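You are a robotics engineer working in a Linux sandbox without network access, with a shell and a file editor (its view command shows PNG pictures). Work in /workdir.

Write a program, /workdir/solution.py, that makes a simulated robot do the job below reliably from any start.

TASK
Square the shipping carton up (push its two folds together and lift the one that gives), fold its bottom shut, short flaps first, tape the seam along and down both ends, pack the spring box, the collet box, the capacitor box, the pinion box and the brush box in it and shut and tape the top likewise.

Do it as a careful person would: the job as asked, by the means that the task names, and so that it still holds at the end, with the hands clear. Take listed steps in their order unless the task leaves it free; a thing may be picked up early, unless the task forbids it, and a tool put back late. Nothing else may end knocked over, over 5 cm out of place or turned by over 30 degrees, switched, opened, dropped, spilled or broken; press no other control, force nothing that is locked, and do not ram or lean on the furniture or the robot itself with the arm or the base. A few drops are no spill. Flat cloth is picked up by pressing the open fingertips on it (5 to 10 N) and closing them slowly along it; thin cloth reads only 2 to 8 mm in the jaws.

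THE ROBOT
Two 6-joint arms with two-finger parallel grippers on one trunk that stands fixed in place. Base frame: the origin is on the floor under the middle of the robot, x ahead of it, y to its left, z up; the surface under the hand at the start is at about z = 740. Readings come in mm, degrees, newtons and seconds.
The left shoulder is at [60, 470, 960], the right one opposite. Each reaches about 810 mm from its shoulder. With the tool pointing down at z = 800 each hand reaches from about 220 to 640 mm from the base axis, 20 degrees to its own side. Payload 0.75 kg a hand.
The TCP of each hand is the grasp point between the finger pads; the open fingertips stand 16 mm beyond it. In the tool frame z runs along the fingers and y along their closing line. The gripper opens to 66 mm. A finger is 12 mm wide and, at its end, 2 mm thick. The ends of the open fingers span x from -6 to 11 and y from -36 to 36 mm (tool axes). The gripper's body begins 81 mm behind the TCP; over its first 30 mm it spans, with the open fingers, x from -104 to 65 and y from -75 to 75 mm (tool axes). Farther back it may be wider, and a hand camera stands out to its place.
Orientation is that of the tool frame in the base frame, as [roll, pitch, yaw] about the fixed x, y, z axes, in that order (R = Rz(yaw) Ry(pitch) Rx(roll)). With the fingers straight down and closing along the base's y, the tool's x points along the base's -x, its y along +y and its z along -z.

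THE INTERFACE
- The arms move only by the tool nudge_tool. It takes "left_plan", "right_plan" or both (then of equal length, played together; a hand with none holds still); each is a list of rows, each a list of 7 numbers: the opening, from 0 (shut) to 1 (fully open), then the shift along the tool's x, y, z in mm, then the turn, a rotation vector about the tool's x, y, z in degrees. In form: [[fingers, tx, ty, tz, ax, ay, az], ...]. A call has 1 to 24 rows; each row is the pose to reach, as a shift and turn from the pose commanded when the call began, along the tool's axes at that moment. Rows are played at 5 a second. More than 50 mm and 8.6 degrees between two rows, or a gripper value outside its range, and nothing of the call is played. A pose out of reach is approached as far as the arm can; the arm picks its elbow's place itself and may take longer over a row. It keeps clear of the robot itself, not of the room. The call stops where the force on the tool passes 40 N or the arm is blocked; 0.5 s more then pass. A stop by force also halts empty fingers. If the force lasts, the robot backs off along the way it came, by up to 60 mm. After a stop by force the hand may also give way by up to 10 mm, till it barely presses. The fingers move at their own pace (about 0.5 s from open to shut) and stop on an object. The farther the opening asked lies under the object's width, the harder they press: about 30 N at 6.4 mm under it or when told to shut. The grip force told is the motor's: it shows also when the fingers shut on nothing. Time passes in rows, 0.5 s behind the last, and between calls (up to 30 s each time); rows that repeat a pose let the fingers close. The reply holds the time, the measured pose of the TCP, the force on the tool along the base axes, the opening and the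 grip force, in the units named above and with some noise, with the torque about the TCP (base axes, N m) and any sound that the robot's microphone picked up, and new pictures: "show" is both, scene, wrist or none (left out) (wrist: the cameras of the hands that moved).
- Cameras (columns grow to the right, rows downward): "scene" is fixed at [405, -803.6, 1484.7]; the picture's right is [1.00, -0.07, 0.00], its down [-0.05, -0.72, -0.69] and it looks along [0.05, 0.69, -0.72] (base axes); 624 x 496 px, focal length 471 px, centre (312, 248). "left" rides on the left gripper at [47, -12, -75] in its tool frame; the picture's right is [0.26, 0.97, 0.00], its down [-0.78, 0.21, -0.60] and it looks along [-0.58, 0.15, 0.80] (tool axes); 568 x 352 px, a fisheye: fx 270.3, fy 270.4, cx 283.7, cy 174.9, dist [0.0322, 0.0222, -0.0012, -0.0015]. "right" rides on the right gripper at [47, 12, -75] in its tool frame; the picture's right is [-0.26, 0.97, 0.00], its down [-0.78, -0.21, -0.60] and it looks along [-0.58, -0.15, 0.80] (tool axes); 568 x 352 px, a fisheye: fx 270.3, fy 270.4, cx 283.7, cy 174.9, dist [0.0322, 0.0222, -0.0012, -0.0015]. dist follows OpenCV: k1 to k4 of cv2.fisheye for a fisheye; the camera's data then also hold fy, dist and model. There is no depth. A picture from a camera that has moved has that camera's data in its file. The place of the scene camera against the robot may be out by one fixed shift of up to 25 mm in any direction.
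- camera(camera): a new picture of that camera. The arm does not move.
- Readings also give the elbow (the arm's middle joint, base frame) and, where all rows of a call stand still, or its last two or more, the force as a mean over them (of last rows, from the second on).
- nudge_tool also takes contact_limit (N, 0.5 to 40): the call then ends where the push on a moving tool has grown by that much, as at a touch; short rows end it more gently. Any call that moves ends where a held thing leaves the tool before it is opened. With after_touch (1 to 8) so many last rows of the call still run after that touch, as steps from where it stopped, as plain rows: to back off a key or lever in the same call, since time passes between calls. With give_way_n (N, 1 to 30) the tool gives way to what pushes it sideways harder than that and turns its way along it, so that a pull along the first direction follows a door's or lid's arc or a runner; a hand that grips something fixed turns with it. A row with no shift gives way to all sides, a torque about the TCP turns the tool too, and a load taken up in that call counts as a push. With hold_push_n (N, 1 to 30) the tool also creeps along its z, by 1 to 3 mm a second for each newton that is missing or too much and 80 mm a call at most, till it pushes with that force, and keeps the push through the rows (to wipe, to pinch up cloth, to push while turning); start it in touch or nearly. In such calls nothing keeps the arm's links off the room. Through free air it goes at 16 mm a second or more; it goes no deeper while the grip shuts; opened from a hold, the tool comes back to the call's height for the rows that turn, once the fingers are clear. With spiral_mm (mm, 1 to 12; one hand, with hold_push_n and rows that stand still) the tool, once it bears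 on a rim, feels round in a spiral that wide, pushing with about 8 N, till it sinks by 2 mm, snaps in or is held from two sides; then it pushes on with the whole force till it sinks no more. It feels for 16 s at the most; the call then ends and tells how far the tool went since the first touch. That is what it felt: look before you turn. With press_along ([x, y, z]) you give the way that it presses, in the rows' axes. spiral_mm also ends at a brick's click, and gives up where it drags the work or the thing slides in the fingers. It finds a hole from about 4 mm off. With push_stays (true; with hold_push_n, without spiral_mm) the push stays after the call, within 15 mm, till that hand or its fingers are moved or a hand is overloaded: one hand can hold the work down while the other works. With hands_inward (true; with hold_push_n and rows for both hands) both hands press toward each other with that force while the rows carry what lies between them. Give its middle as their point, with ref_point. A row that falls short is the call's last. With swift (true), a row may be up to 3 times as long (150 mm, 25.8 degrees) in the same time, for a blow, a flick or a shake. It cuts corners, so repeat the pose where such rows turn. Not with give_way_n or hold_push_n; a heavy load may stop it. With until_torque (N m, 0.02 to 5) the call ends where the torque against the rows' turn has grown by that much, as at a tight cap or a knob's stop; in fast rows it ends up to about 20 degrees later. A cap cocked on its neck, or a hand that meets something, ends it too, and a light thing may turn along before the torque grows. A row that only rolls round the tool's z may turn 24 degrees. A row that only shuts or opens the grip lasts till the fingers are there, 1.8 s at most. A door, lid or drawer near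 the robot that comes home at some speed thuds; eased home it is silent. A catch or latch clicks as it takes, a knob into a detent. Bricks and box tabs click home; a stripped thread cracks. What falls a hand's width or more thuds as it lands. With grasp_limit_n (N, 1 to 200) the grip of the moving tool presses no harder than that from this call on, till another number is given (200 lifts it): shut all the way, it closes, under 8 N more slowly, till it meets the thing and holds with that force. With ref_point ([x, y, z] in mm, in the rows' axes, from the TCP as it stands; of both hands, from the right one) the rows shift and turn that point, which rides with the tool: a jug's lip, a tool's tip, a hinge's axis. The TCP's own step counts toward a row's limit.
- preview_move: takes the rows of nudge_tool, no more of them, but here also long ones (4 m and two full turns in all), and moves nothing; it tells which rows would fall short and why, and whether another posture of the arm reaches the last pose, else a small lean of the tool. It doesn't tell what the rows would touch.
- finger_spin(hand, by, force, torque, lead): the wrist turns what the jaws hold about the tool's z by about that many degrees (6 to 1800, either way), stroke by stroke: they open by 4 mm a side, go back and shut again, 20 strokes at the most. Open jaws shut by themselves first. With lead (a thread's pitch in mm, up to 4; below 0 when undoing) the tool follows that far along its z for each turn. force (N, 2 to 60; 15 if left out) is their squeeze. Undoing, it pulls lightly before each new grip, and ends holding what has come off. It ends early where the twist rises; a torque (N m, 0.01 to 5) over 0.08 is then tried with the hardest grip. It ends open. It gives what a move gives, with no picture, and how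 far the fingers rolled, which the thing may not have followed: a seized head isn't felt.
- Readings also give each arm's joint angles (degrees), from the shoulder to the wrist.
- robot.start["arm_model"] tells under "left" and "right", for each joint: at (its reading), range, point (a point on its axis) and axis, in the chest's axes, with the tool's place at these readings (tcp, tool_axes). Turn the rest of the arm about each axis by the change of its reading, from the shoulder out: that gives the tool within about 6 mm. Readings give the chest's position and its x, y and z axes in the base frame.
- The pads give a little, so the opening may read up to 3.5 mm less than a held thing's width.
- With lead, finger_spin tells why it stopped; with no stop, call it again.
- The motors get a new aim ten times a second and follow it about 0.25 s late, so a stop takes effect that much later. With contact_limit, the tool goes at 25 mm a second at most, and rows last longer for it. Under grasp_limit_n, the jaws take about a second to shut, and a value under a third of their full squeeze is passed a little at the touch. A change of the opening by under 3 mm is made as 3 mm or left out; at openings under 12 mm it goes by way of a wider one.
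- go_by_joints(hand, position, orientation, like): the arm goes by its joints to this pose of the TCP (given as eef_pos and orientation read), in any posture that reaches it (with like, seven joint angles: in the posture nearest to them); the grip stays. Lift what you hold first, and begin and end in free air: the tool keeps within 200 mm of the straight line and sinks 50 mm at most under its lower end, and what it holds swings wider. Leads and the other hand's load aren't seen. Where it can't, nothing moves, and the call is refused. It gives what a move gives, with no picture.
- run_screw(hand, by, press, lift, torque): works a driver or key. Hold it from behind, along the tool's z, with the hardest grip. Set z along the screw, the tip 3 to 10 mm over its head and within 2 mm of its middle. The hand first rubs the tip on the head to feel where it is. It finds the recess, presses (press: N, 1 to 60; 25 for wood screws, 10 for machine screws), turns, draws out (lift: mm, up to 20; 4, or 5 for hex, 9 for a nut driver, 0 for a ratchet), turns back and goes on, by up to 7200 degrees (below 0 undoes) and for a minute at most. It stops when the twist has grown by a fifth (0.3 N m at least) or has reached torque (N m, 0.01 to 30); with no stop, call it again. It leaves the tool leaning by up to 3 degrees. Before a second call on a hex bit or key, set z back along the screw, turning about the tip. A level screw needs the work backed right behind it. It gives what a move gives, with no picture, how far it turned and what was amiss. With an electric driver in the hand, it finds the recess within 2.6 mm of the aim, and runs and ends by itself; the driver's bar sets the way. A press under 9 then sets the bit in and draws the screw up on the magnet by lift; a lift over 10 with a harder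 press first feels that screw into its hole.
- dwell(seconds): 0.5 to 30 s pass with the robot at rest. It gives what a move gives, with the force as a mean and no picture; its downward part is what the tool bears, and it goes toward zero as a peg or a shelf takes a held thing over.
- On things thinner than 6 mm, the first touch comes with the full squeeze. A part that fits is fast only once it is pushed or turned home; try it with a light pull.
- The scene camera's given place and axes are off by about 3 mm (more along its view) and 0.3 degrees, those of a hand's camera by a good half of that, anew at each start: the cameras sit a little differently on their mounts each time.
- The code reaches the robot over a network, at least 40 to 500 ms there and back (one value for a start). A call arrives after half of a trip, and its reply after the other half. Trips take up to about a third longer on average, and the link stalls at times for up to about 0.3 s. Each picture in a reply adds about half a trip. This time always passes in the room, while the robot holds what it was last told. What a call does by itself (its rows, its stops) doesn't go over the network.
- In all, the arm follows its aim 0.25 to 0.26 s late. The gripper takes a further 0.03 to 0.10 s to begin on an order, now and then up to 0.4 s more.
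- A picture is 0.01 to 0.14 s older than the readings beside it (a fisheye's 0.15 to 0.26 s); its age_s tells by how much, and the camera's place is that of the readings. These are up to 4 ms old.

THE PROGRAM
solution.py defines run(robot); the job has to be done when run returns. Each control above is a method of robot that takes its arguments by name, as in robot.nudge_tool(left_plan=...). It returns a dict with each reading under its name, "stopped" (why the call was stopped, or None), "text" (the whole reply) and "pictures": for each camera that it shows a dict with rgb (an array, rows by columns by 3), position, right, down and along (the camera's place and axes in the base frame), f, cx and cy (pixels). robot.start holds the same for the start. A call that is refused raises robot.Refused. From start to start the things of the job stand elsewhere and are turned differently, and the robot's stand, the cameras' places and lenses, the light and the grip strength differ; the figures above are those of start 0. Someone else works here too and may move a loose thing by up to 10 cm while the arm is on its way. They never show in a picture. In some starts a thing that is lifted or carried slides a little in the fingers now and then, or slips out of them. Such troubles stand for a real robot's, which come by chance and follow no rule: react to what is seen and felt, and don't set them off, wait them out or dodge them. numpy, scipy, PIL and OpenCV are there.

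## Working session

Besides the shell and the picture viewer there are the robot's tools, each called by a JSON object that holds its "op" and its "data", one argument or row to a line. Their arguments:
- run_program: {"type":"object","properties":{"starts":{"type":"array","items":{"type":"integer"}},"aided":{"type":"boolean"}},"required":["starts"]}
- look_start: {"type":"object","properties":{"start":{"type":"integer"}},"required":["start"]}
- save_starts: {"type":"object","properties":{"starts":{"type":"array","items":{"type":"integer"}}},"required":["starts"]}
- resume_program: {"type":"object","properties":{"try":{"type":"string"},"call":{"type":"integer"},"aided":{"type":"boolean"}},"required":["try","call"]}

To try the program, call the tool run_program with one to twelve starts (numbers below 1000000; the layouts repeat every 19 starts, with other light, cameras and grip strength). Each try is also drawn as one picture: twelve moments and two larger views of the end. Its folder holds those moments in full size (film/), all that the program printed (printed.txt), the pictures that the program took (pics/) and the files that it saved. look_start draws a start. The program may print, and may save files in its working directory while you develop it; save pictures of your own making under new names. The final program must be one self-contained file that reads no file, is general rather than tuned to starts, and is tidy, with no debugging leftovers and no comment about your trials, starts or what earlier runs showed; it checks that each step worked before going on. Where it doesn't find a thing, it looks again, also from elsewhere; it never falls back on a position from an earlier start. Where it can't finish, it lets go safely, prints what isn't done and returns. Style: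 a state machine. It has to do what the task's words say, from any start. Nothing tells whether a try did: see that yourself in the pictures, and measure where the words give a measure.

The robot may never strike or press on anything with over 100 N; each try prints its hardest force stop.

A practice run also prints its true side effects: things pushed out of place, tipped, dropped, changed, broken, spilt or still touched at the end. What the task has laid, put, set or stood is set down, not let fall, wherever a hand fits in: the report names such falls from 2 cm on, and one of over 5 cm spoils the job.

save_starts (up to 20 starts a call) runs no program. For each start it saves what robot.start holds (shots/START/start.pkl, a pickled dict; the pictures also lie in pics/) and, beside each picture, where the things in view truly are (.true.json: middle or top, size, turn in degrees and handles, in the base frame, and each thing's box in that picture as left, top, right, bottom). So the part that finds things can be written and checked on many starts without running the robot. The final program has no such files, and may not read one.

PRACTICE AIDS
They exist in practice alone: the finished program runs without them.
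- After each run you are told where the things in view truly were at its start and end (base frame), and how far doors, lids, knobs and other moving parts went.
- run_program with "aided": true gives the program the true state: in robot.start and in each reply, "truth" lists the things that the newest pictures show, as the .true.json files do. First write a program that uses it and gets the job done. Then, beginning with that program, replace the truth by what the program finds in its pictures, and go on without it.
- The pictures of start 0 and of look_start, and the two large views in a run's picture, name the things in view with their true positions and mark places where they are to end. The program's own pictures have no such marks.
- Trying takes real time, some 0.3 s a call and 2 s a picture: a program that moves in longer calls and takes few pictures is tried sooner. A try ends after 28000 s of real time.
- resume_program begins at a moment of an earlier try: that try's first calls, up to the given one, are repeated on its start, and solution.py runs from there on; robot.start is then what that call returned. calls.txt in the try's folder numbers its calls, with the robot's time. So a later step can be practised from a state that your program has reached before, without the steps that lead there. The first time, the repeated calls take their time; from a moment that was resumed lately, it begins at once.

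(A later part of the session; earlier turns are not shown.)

```bash
cd /workdir; wc -l src/*.py dev/*.py; cat src/10_geometry.py src/15_things.py
```

```text
   131 src/10_geometry.py
    68 src/15_things.py
   327 src/20_arms.py
   641 src/40_job.py
    22 dev/an1.py
    18 dev/an10.py
    19 dev/an11.py
    15 dev/an2.py
    36 dev/an3.py
    10 dev/an4.py
    14 dev/an5.py
     9 dev/an6.py
    25 dev/an7.py
    18 dev/an8.py
    23 dev/an9.py
    14 dev/build.py
     8 dev/crop.py
    46 dev/dry.py
    58 dev/dry2.py
    19 dev/exp.py
   117 dev/harness.py
     6 dev/heard.py
   296 dev/lib.py
    14 dev/mont.py
    15 dev/ortho.py
    46 dev/vis.py
  2015 total
"""Squares a flat shipping carton, closes and tapes its bottom, packs five boxes and closes and tapes its top.

Lengths are in mm, angles in degrees, forces in N; places are in the base frame unless a name says otherwise.
"""
import itertools
from collections import namedtuple

import cv2
import numpy as np
from scipy import ndimage, optimize
from scipy.spatial.transform import Rotation

X, Y, Z = np.eye(3)
NO_PUSH = np.zeros(3)
TABLE = 740.0


class Setback(Exception):
    """A step did not work out."""


class Blocked(Setback):
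    """The robot stopped a move."""


class Unreachable(Setback):
    """An arm cannot take a pose."""


# ---------------------------------------------------------------- geometry

def sin(angle):
    return np.sin(np.radians(angle))


def cos(angle):
    return np.cos(np.radians(angle))


def wrap(angle, period=360.0):
    return (angle + period / 2) % period - period / 2


def norm(v):
    return float(np.linalg.norm(v))


def unit(v):
    return np.asarray(v, float) / norm(v)


def heading(angle):
    return np.array([cos(angle), sin(angle), 0.0])


def azimuth(v):
    return float(np.degrees(np.arctan2(v[1], v[0])))


def turn(axis, angle):
    """The matrix of a turn about a unit axis."""
    x, y, z = axis
    k = np.array([[0, -z, y], [z, 0, -x], [-y, x, 0]])
    return np.eye(3) + sin(angle) * k + (1 - cos(angle)) * k @ k


def from_vector(v):
    return Rotation.from_rotvec(v, degrees=True).as_matrix()


def to_vector(matrix):
    return Rotation.from_matrix(matrix).as_rotvec(degrees=True)


def axes(z, x):
    """The frame with this z axis whose x axis comes nearest to x."""
    z = unit(z)
    x = unit(x - z * (z @ x))
    return np.column_stack([x, np.cross(z, x), z])


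class Pose(namedtuple("Pose", "p R")):
    """A place and three axes. The place of a hand is the point between its fingertips."""

    def __add__(self, shift):
        return Pose(self.p + shift, self.R)

    def __sub__(self, shift):
        return Pose(self.p - shift, self.R)

    def __matmul__(self, other):
        return Pose(self.at(other.p), self.R @ other.R)

    def at(self, local):
        return self.p + np.asarray(local, float) @ self.R.T

    def local(self, points):
        return (np.asarray(points, float) - self.p) @ self.R

    def inverse(self):
        return Pose(-self.p @ self.R, self.R.T)

    def back(self, distance):
        return self - distance * self.R[:, 2]

    def turned(self, axis, angle, about=None):
        about = self.p if about is None else about
        spin = turn(axis, angle)
        return Pose(about + spin @ (self.p - about), spin @ self.R)

    def rolled(self, angle):
        return self.turned(self.R[:, 2], angle)

    def toward(self, other, share):
        return Pose(self.p + share * (other.p - self.p), self.R @ from_vector(share * to_vector(self.R.T @ other.R)))

    def angle_to(self, other):
        return norm(to_vector(self.R.T @ other.R))


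Block = namedtuple("Block", "pose half")


def gap(block, points):
    """How far points lie outside a block."""
    outside = np.abs(block.pose.local(points)) - block.half
    return np.linalg.norm(np.maximum(outside, 0), axis=-1) + np.minimum(outside.max(-1), 0)


def upright(place, yaw):
    return Pose(np.asarray(place, float), turn(Z, yaw))


# ---------------------------------------------------------------- the things

class Carton(namedtuple("Carton", "pose shear bends")):
    """A tube of four walls with a flap at either end of each.

    The pose is that of the tube's middle, with x along the long walls and z toward the flaps that are worked on.
    The shear is the angle from the long walls to the short ones. Walls count from the short one at +x round z;
    the bends are those of their flaps at +z, then at -z, inward from the wall's plane.
    """

    LENGTH, WIDTH, HEIGHT, FLAP, BOARD = 220.0, 150.0, 97.0, 75.0, 4.0
    ON_FLAPS, ON_BOTTOM = 124.0, 50.5
    FAR, LEFT, NEAR, RIGHT = range(4)

    def corner(self, end, side):
        return self.pose.at(end * self.LENGTH / 2 * X + side * self.WIDTH / 2 * heading(self.shear))

    def width(self, wall):
        return self.LENGTH if wall % 2 else self.WIDTH

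    def wall(self, wall):
        """The frame in the middle of a wall: y points outward, z as the carton's."""
        outward = heading([self.shear - 90, 90, self.shear + 90, 270][wall])
        middle = (1 if wall < 2 else -1) * (self.WIDTH / 2 * heading(self.shear) if wall % 2 else self.LENGTH / 2 * X)
        return self.pose @ Pose(middle + outward * self.BOARD / 2, axes(Z, np.cross(outward, Z)))

    def flap(self, flap, bend=None):
        """The frame in the middle of a flap's crease: y points outward, z to the free edge."""
        bend = self.bends[flap] if bend is None else bend
        end = turn(Y, 0 if flap < 4 else 180)
        crease = self.HEIGHT / 2 - (0 if flap % 2 else self.BOARD)
        return self.wall(flap % 4) @ Pose(end @ Z * crease, end @ turn(X, bend))

    def bent(self, flaps, bend):
        return self._replace(bends=tuple(bend if i in flaps else old for i, old in enumerate(self.bends)))

    def moved(self, pose):
        return self._replace(pose=pose)

    @property
    def yaw(self):
        return azimuth(self.pose.R[:, 0])

    @property
    def lid(self):
        """The frame in the middle of the shut flaps' outer face."""
        return self.pose.back(-self.HEIGHT / 2 - self.BOARD / 2)

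    def blocks(self):
        walls = [Block(self.wall(i), np.array([self.width(i), self.BOARD, self.HEIGHT]) / 2) for i in range(4)]
        return walls + [Block(self.flap(i).back(-self.FLAP / 2), np.array([self.width(i % 4) - 6, self.BOARD, self.FLAP]) / 2)
                        for i in range(8)]


class Gun:
    """The tape gun, in a frame whose x runs from the handle to the roller and whose z is along the roller."""

    ON_SIDE, WEIGHT = 29.0, 5.0
    ROLLER, ROLLER_RADIUS = np.array([141.5, -50.5, 0]), 12.0
    HANDLE = Block(Pose(np.array([-94.0, -17, 0]), np.eye(3)), np.array([60.0, 11, 22]))
    HEAD = Block(Pose(np.array([60.0, 0, 0]), np.eye(3)), np.array([94.0, 63, 29]))
    BALLS = np.array([[42, 8, 0, 58], [130, -45, 0, 32], [-40, -17, 0, 25], [-130, -17, 0, 25]], float)


BOXES = {"spring": (60, 40, 26), "collet": (70, 42, 30), "capacitor": (66, 46, 32), "pinion": (50, 50, 36),
         "brush": (56, 36, 24)}
```

```bash
cd /workdir; cat src/20_arms.py
```

```text
# ---------------------------------------------------------------- the arms

Goal = namedtuple("Goal", "pose grip push", defaults=(None, NO_PUSH))


class Arm:
    """Kinematics and state of one arm, with a model of its soft, sticky joints."""

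    UPPER, FORE, HAND, TIP, CRANK = 305.94, 300.0, 216.0, 16.0, 11.31
    LOW = np.array([-173, -102, 6, -173, -103, -173.0])
    HIGH = np.array([173, 68, 175, 173, 124, 173.0])
    STRETCH = 601.0
    BENCH = Block(upright([-200, 0, 400], 0), np.array([390.0, 700, 435]))
    STIFFNESS = np.radians([85, 265, 227, 48, 70, 25])
    FRICTION = np.array([0.30, 0.42, 0.45, 0.2, 0.17, 0.33])
    SAG = np.array([0, 0.19, 0.14, 1.4, 0.65, 0])
    FINGER_BALLS = np.array([[0, 30, -12, 12], [0, -30, -12, 12], [0, 35, -55, 26], [0, -35, -55, 26]], float)
    BODY_BALLS = np.array([[0, -56, -110, 21], [0, 56, -110, 21], [0, -28, -110, 24], [0, 28, -110, 24], [51, 0, -100, 17],
                           [-82, 0, -135, 27], [-45, 0, -135, 18], [0, 0, -145, 38], [0, 0, -216, 48]], float)
    HAND_BALLS = np.vstack([FINGER_BALLS, BODY_BALLS])

    def __init__(self, name, reply):
        self.name = name
        side = 1 if name == "left" else -1
        self.shoulder = np.array([60.0, 470.0 * side, 960.0])
        self.signs = np.array([-side, 1, 1, -side, 1, -side], float)
        self.read(reply)
        self.grip = 1.0
        self.load, self.contact = None, np.zeros(3)
        self.cargo = np.zeros((0, 4))
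        self.rest()

    def read(self, reply):
        tool = Rotation.from_euler("xyz", reply[self.name + "_orientation"], degrees=True).as_matrix()
        self.pose = Pose(np.array(reply[self.name + "_eef_pos"], float), tool).back(-self.TIP)
        self.joints = np.delete(np.array(reply[self.name + "_joint angles"], float), 2)
        self.opening = reply[self.name + "_opening"]

    def rest(self):
        """Takes the measured pose for the commanded one, as the robot does after a stop."""
        self.sent, self.aim, self.push = self.pose, self.joints.copy(), NO_PUSH
        self.drift, self.trim, self.synced = np.zeros(6), np.zeros(6), False

    @property
    def target(self):
        return self.forward(self.aim)

    def chain(self, joints):
        """The hand's pose, and a point and the direction of every joint's axis."""
        q = joints * self.signs
        waist = turn(Z, q[0])
        elbow = self.shoulder + waist @ turn(Y, q[1] + self.CRANK) @ Z * self.UPPER
        fore = waist @ turn(Y, q[1] + q[2] - 90)
        wrist = elbow + fore[:, 0] * self.FORE
        twisted = fore @ turn(X, q[3])
        bent = twisted @ turn(Y, q[4])
        hand = Pose(wrist + bent[:, 0] * self.HAND, bent @ turn(X, q[5]) @ turn(Y, 90))
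        points = np.array([self.shoulder, self.shoulder, elbow, wrist, wrist, wrist])
        ways = np.array([Z, waist[:, 1], waist[:, 1], fore[:, 0], twisted[:, 1], bent[:, 0]])
        return hand, points, ways * self.signs[:, None]

    def forward(self, joints):
        return self.chain(joints)[0]

    def slack(self, pose):
        """How much farther out the wrist could be; the shoulder's range shortens a low reach."""
        wrist = pose.back(self.HAND).p - self.shoulder
        rise = 90 - self.CRANK - self.HIGH[1] + 0.5 - azimuth([norm(wrist[:2]), wrist[2]])
        return min(self.STRETCH, (self.UPPER + self.FORE) * cos(max(rise, 0))) - norm(wrist)

    def postures(self, pose):
        """Both sets of joint angles that give a pose, whatever the joints' ranges."""
        wrist = pose.back(self.HAND).p - self.shoulder
        span = min(norm(wrist), self.UPPER + self.FORE - 0.5)
        rise = np.degrees(np.arccos((self.UPPER ** 2 + span ** 2 - self.FORE ** 2) / (2 * self.UPPER * span)))
        knee = np.degrees(np.arccos((self.UPPER ** 2 + self.FORE ** 2 - span ** 2) / (2 * self.UPPER * self.FORE)))
        arm = [azimuth(wrist), azimuth([wrist[2], norm(wrist[:2])]) - rise - self.CRANK, 180 - knee + self.CRANK]
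        m = (turn(Z, arm[0]) @ turn(Y, arm[1] + arm[2] - 90)).T @ pose.R @ turn(Y, -90)
        twist, roll = azimuth([-m[2, 0], m[1, 0]]), azimuth([m[0, 2], m[0, 1]])
        bend = np.degrees(np.arccos(np.clip(m[0, 0], -1, 1)))
        return [np.array(arm + wrist_joints) * self.signs
                for wrist_joints in ([twist, bend, roll], [wrap(twist + 180), -bend, wrap(roll + 180)])]

    def margin(self, joints):
        return float(min((joints - self.LOW).min(), (self.HIGH - joints).min()))

    def within_reach(self, pose):
        """The pose, leant toward the shoulder as far as the arm's length demands."""
        axis = np.cross(pose.R[:, 2], pose.p - self.shoulder)
        for lean in range(70):
            leant = pose.turned(unit(axis), lean) if lean else pose
            if self.slack(leant) >= 0:
                return leant
        raise Unreachable(f"the {self.name} arm is too short")

    def solve(self, pose, near=None):
        """Joint angles for a pose: those nearest to `near`, or those with the wrist bent forward."""
        options = self.postures(self.within_reach(pose))
        joints = options[0] if near is None else min(options, key=lambda q: np.abs(q - near).sum())
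        if self.margin(joints) < 0:
            raise Unreachable(f"the {self.name} arm's joints end before {np.round(joints)}")
        return joints

    def room(self, poses, blocks):
        """How far the hand's body keeps from blocks."""
        centres = np.array([pose.at(self.BODY_BALLS[:, :3]) for pose in poses])
        return min((gap(block, centres) - self.BODY_BALLS[:, 3]).min() for block in blocks)

    def ease(self, poses, blocks=()):
        """How far the arm keeps from its limits and from blocks along a way, and the joint angles to begin with."""
        way = poses[:1]
        for pose in poses[1:]:
            count = int(max(way[-1].angle_to(pose) / 12, norm(pose.p - way[-1].p) / 50)) + 1
            way += [way[-1].toward(pose, (i + 1) / count) for i in range(count)]
        spare = min(10 + min(self.slack(pose) for pose in way) / 3, 2 * self.room(way, [self.BENCH, *blocks]))
        options = [self.postures(self.within_reach(pose)) for pose in way]
        results = []
        for first in options[0]:
            joints, worst = first, spare
            for pair in options:
                after = min(pair, key=lambda q: np.abs(q - joints).sum())
                worst = min(worst, self.margin(after) + 8, abs(after[4]) - 10, (70 - np.abs(after - joints).max()) / 1.5)
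                joints = after
            results.append((min(worst, 25) - (first[4] < 0), first))
        return max(results, key=lambda result: result[0])

    def torques(self, joints, place, force):
        """Joint torques (N m) that a force at a place makes."""
        _, points, ways = self.chain(joints)
        return np.einsum("ij,ij->i", np.cross(place - points, force), ways) / 1000

    def command(self, joints, push):
        """The pose to command so that the arm comes to these joint angles and pushes with this force."""
        hand, points, ways = self.chain(joints)
        weights = [((points[2] + points[3]) / 2, 8.8, 3), (hand.back(156).p, 7.8, 6), ((points[1] + points[2]) / 2, 7.8, 2)]
        gravity = sum(self.torques(joints, place, -weight * Z) * (np.arange(6) < count) for place, weight, count in weights)
        effort = self.torques(joints, hand.at(self.contact), push)
        if self.load is not None:
            effort = effort + self.torques(joints, hand.at(self.load[1]), self.load[0] * Z)
        return self.forward(joints - self.SAG * gravity + effort / self.STIFFNESS + self.FRICTION * self.drift + self.trim)

    def balls(self, joints):
        """Spheres (x, y, z, radius) that enclose the forearm, the hand and what it holds."""
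        hand, points, _ = self.chain(joints)
        local = np.vstack([self.HAND_BALLS, self.cargo])
        forearm = [[*(points[2] + share * (points[3] - points[2])), 48] for share in (0, 0.25, 0.5, 0.75)]
        return np.vstack([np.column_stack([hand.at(local[:, :3]), local[:, 3]]), forearm])


class Rig:
    """Moves both arms."""

    READY = np.array([5, -25, 105, 0, 85, 0.0])

    def __init__(self, robot):
        self.robot = robot
        self.left, self.right = self.arms = Arm("left", robot.start), Arm("right", robot.start)
        self.obstacles = lambda: []
        self.rips = 0

    def call(self, control, **arguments):
        reply = getattr(self.robot, control)(**arguments)
        if "left_eef_pos" in reply:
            for arm in self.arms:
                arm.read(reply)
        self.rips += sum(line.count("rip") for line in reply["text"].splitlines() if line.startswith("heard"))
        return reply

    def wait(self, seconds):
        self.call("dwell", seconds=seconds)

    def play(self, tracks, **options):
        """Runs tracks {arm: [(joints, grip, push), ...]} of equal length."""
        rows = {arm: [] for arm in tracks}
        for knots in zip(*tracks.values()):
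            steps = {}
            for arm, (joints, grip, push) in zip(tracks, knots):
                arm.drift = np.clip(arm.drift + (joints - arm.aim) / 0.2, -1, 1)
                arm.aim, arm.grip, arm.push = joints, grip, push
                steps[arm] = (rows[arm][-1][0] if rows[arm] else arm.sent), arm.command(joints, push)
            parts = max(int(max(norm(a.back(Arm.TIP).p - b.back(Arm.TIP).p) / 46, a.angle_to(b) / 8.3)) + 1
                        for a, b in steps.values())
            for arm, (a, b) in steps.items():
                rows[arm] += [(a.toward(b, (i + 1) / parts), arm.grip) for i in range(parts)]
        count = len(next(iter(rows.values())))
        chunk = -(-count // -(-count // 24))
        for first in range(0, count, chunk):
            plans = {}
            for arm in tracks:
                origin = arm.sent.back(Arm.TIP)
                part = rows[arm][first:first + chunk]
                plans[arm.name + "_plan"] = [[float(v) for v in (grip, *origin.local(pose.back(Arm.TIP).p),
                                                                 *to_vector(origin.R.T @ pose.R))] for pose, grip in part]
                arm.sent = part[-1][0]
            reply = self.call("nudge_tool", **plans, **options)
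            if reply["stopped"] or "would meet" in reply["text"]:
                for arm in tracks:
                    arm.rest()
                raise Blocked(reply["stopped"] or "the arms would meet")
            if "out of reach" in reply["text"]:
                for arm in tracks:
                    arm.synced = False

    def move(self, ways, step=25.0, sweep=6.0, **options):
        """Takes hands along straight lines through {arm: goal or goals}, `step` mm and `sweep` degrees a row."""
        ways = {arm: [g if isinstance(g, Goal) else Goal(g) for g in (way if isinstance(way, list) else [way])]
                for arm, way in ways.items()}
        legs = max(len(way) for way in ways.values())
        last = {arm: Goal(arm.target, arm.grip, arm.push) for arm in ways}
        tracks = {arm: [] for arm in ways}
        for leg in range(legs):
            goals = {arm: way[min(leg, len(way) - 1)] for arm, way in ways.items()}
            goals = {arm: Goal(arm.within_reach(g.pose), last[arm].grip if g.grip is None else g.grip, g.push)
                     for arm, g in goals.items()}
            count = max(int(max(norm(g.pose.p - last[arm].pose.p) / step, g.pose.angle_to(last[arm].pose) / sweep,
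                                norm(g.push - last[arm].push) / 4)) + 1 for arm, g in goals.items())
            shares = list(np.arange(1, count + 1) / count)
            if leg == legs - 1:
                shares[-1:] = [1 - 0.4 / count, 1 - 0.1 / count, 1]
            for arm, goal in goals.items():
                for share in shares:
                    near = tracks[arm][-1][0] if tracks[arm] else arm.aim
                    joints = arm.solve(last[arm].pose.toward(goal.pose, share), near)
                    if np.abs(joints - near).max() > 100:
                        raise Unreachable(f"the {arm.name} wrist would have to flip")
                    tracks[arm].append((joints, goal.grip, last[arm].push + share * (goal.push - last[arm].push)))
            last = goals
        self.play(tracks, **options)

    def jaws(self, grips, rows=4, **options):
        self.play({arm: [(arm.aim, grip, arm.push)] * rows for arm, grip in grips.items()}, **options)

    def settle(self, arms, tolerance=2.0, rounds=3):
        """Makes up for what the joints' friction has left of the way; for hands in free air."""
        for _ in range(rounds):
            astray = [arm for arm in arms if norm(arm.pose.p - arm.target.p) > tolerance]
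            if not astray:
                return
            for arm in astray:
                levers = np.array([arm.torques(arm.aim, arm.pose.p, force)[:3] for force in np.eye(3)]) * np.radians(1000)
                error = np.r_[np.linalg.solve(levers.T @ levers + 0.3 * np.eye(3), levers.T @ (arm.target.p - arm.pose.p)), 0, 0, 0]
                error[np.abs(error) < 0.05] = 0
                onward = error * arm.drift > 0.5 * np.abs(error)
                arm.trim = np.clip(arm.trim + np.where(onward, error, 0.3 * error), -1.5, 1.5)
                arm.drift = np.where(error != 0, np.sign(error), arm.drift)
            self.play({arm: [(arm.aim, arm.grip, arm.push)] * 2 for arm in astray})

    def sync(self, arm, joints):
        """Goes to nearby joint angles by an absolute order, after which the commanded pose is known again."""
        arm.drift, arm.trim = np.sign(joints - arm.aim), np.zeros(6)
        pose = arm.command(joints, NO_PUSH)
        try:
            reply = self.call("go_by_joints", hand=arm.name, position=pose.back(Arm.TIP).p.tolist(),
                              orientation=Rotation.from_matrix(pose.R).as_euler("xyz", degrees=True).tolist(),
                              like=np.insert(joints, 2, 0).tolist())
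        except self.robot.Refused:
            return
        if reply["stopped"]:
            arm.rest()
            raise Blocked(reply["stopped"])
        arm.sent, arm.aim, arm.push, arm.synced = pose, joints, NO_PUSH, True

    def clearance(self, arm, joints, blocks):
        """How far the arm keeps from the table, the other arm and each block."""
        balls = arm.balls(joints)
        other = self.arms[arm is self.left]
        theirs = other.balls(other.aim)
        gaps = [balls[:, 2] - TABLE - 45 - balls[:, 3],
                (np.linalg.norm(balls[:, None, :3] - theirs[:, :3], axis=2) - theirs[:, 3]).min(1) - balls[:, 3]]
        gaps += [gap(block, balls[:, :3]) - balls[:, 3] for block in blocks + [arm.BENCH]]
        return np.array([values.min() for values in gaps])

    def route(self, arm, joints):
        """Joint angles to pass on the way to `joints` so as to keep clear of everything."""
        def raised(q, height):
            pose = arm.forward(q) + height * Z
            try:
                return [arm.solve(pose, q)] if height else []
            except Unreachable:
                return []

        def worst(stops):
            samples = [a + (b - a) * share for a, b in zip(stops, stops[1:])
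                       for share in np.linspace(0, 1, int(np.abs(b - a).max() / 6) + 2)]
            return min((self.clearance(arm, q, blocks) - enough).min() for q in samples)

        blocks = self.obstacles()
        enough = np.minimum(np.minimum(self.clearance(arm, arm.aim, blocks), self.clearance(arm, joints, blocks)) - 3, 25)
        best, most = None, -np.inf
        for middle, height in itertools.product(([], [self.READY]), (0, 60, 130, 220)):
            stops = [arm.aim] + raised(arm.aim, height) + middle + raised(joints, height) + [joints]
            room = worst(stops)
            if room > most:
                best, most = stops, room
            if room >= 0:
                break
        return best

    def travel(self, arm, goal, grip=None, near=None, pace=7.0):
        """Takes a hand through free air to a pose or to joint angles."""
        joints = arm.solve(goal, near) if isinstance(goal, Pose) else goal
        stops = self.route(arm, joints)
        arm.trim = np.zeros(6)
        for a, b in zip(stops, stops[1:]):
            if a[4] * b[4] < 0:
                if grip not in (None, arm.grip):
                    self.jaws({arm: grip})
                self.sync(arm, b)
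                continue
            count = int(1.5 * (np.abs(b - a) * [1.8, 1.8, 1.6, 0.8, 1, 0.7]).max() / pace) + 2
            shares = (1 - cos(np.arange(1, count + 1) * 180 / count)) / 2
            self.play({arm: [(a + (b - a) * share, arm.grip if grip is None else grip, NO_PUSH) for share in shares]})
        if not arm.synced or np.abs(arm.joints - joints).max() > 8:
            self.sync(arm, joints)
        if np.abs(arm.joints - joints).max() > 8:
            raise Blocked(f"the {arm.name} arm did not get there")

    def begin(self, arm, ways, grip=None, avoid=(), enough=25):
        """Takes a hand to the start of the easiest of {choice: poses}, earlier ones winning ties; gives the choice."""
        rated = {choice: arm.ease(poses, avoid) for choice, poses in ways.items()}
        choice = max(rated, key=lambda c: min(rated[c][0], enough))
        if rated[choice][0] < -8:
            raise Unreachable(f"the {arm.name} arm finds no way to do that there")
        self.travel(arm, ways[choice][0], grip, near=rated[choice][1])
        return choice
```

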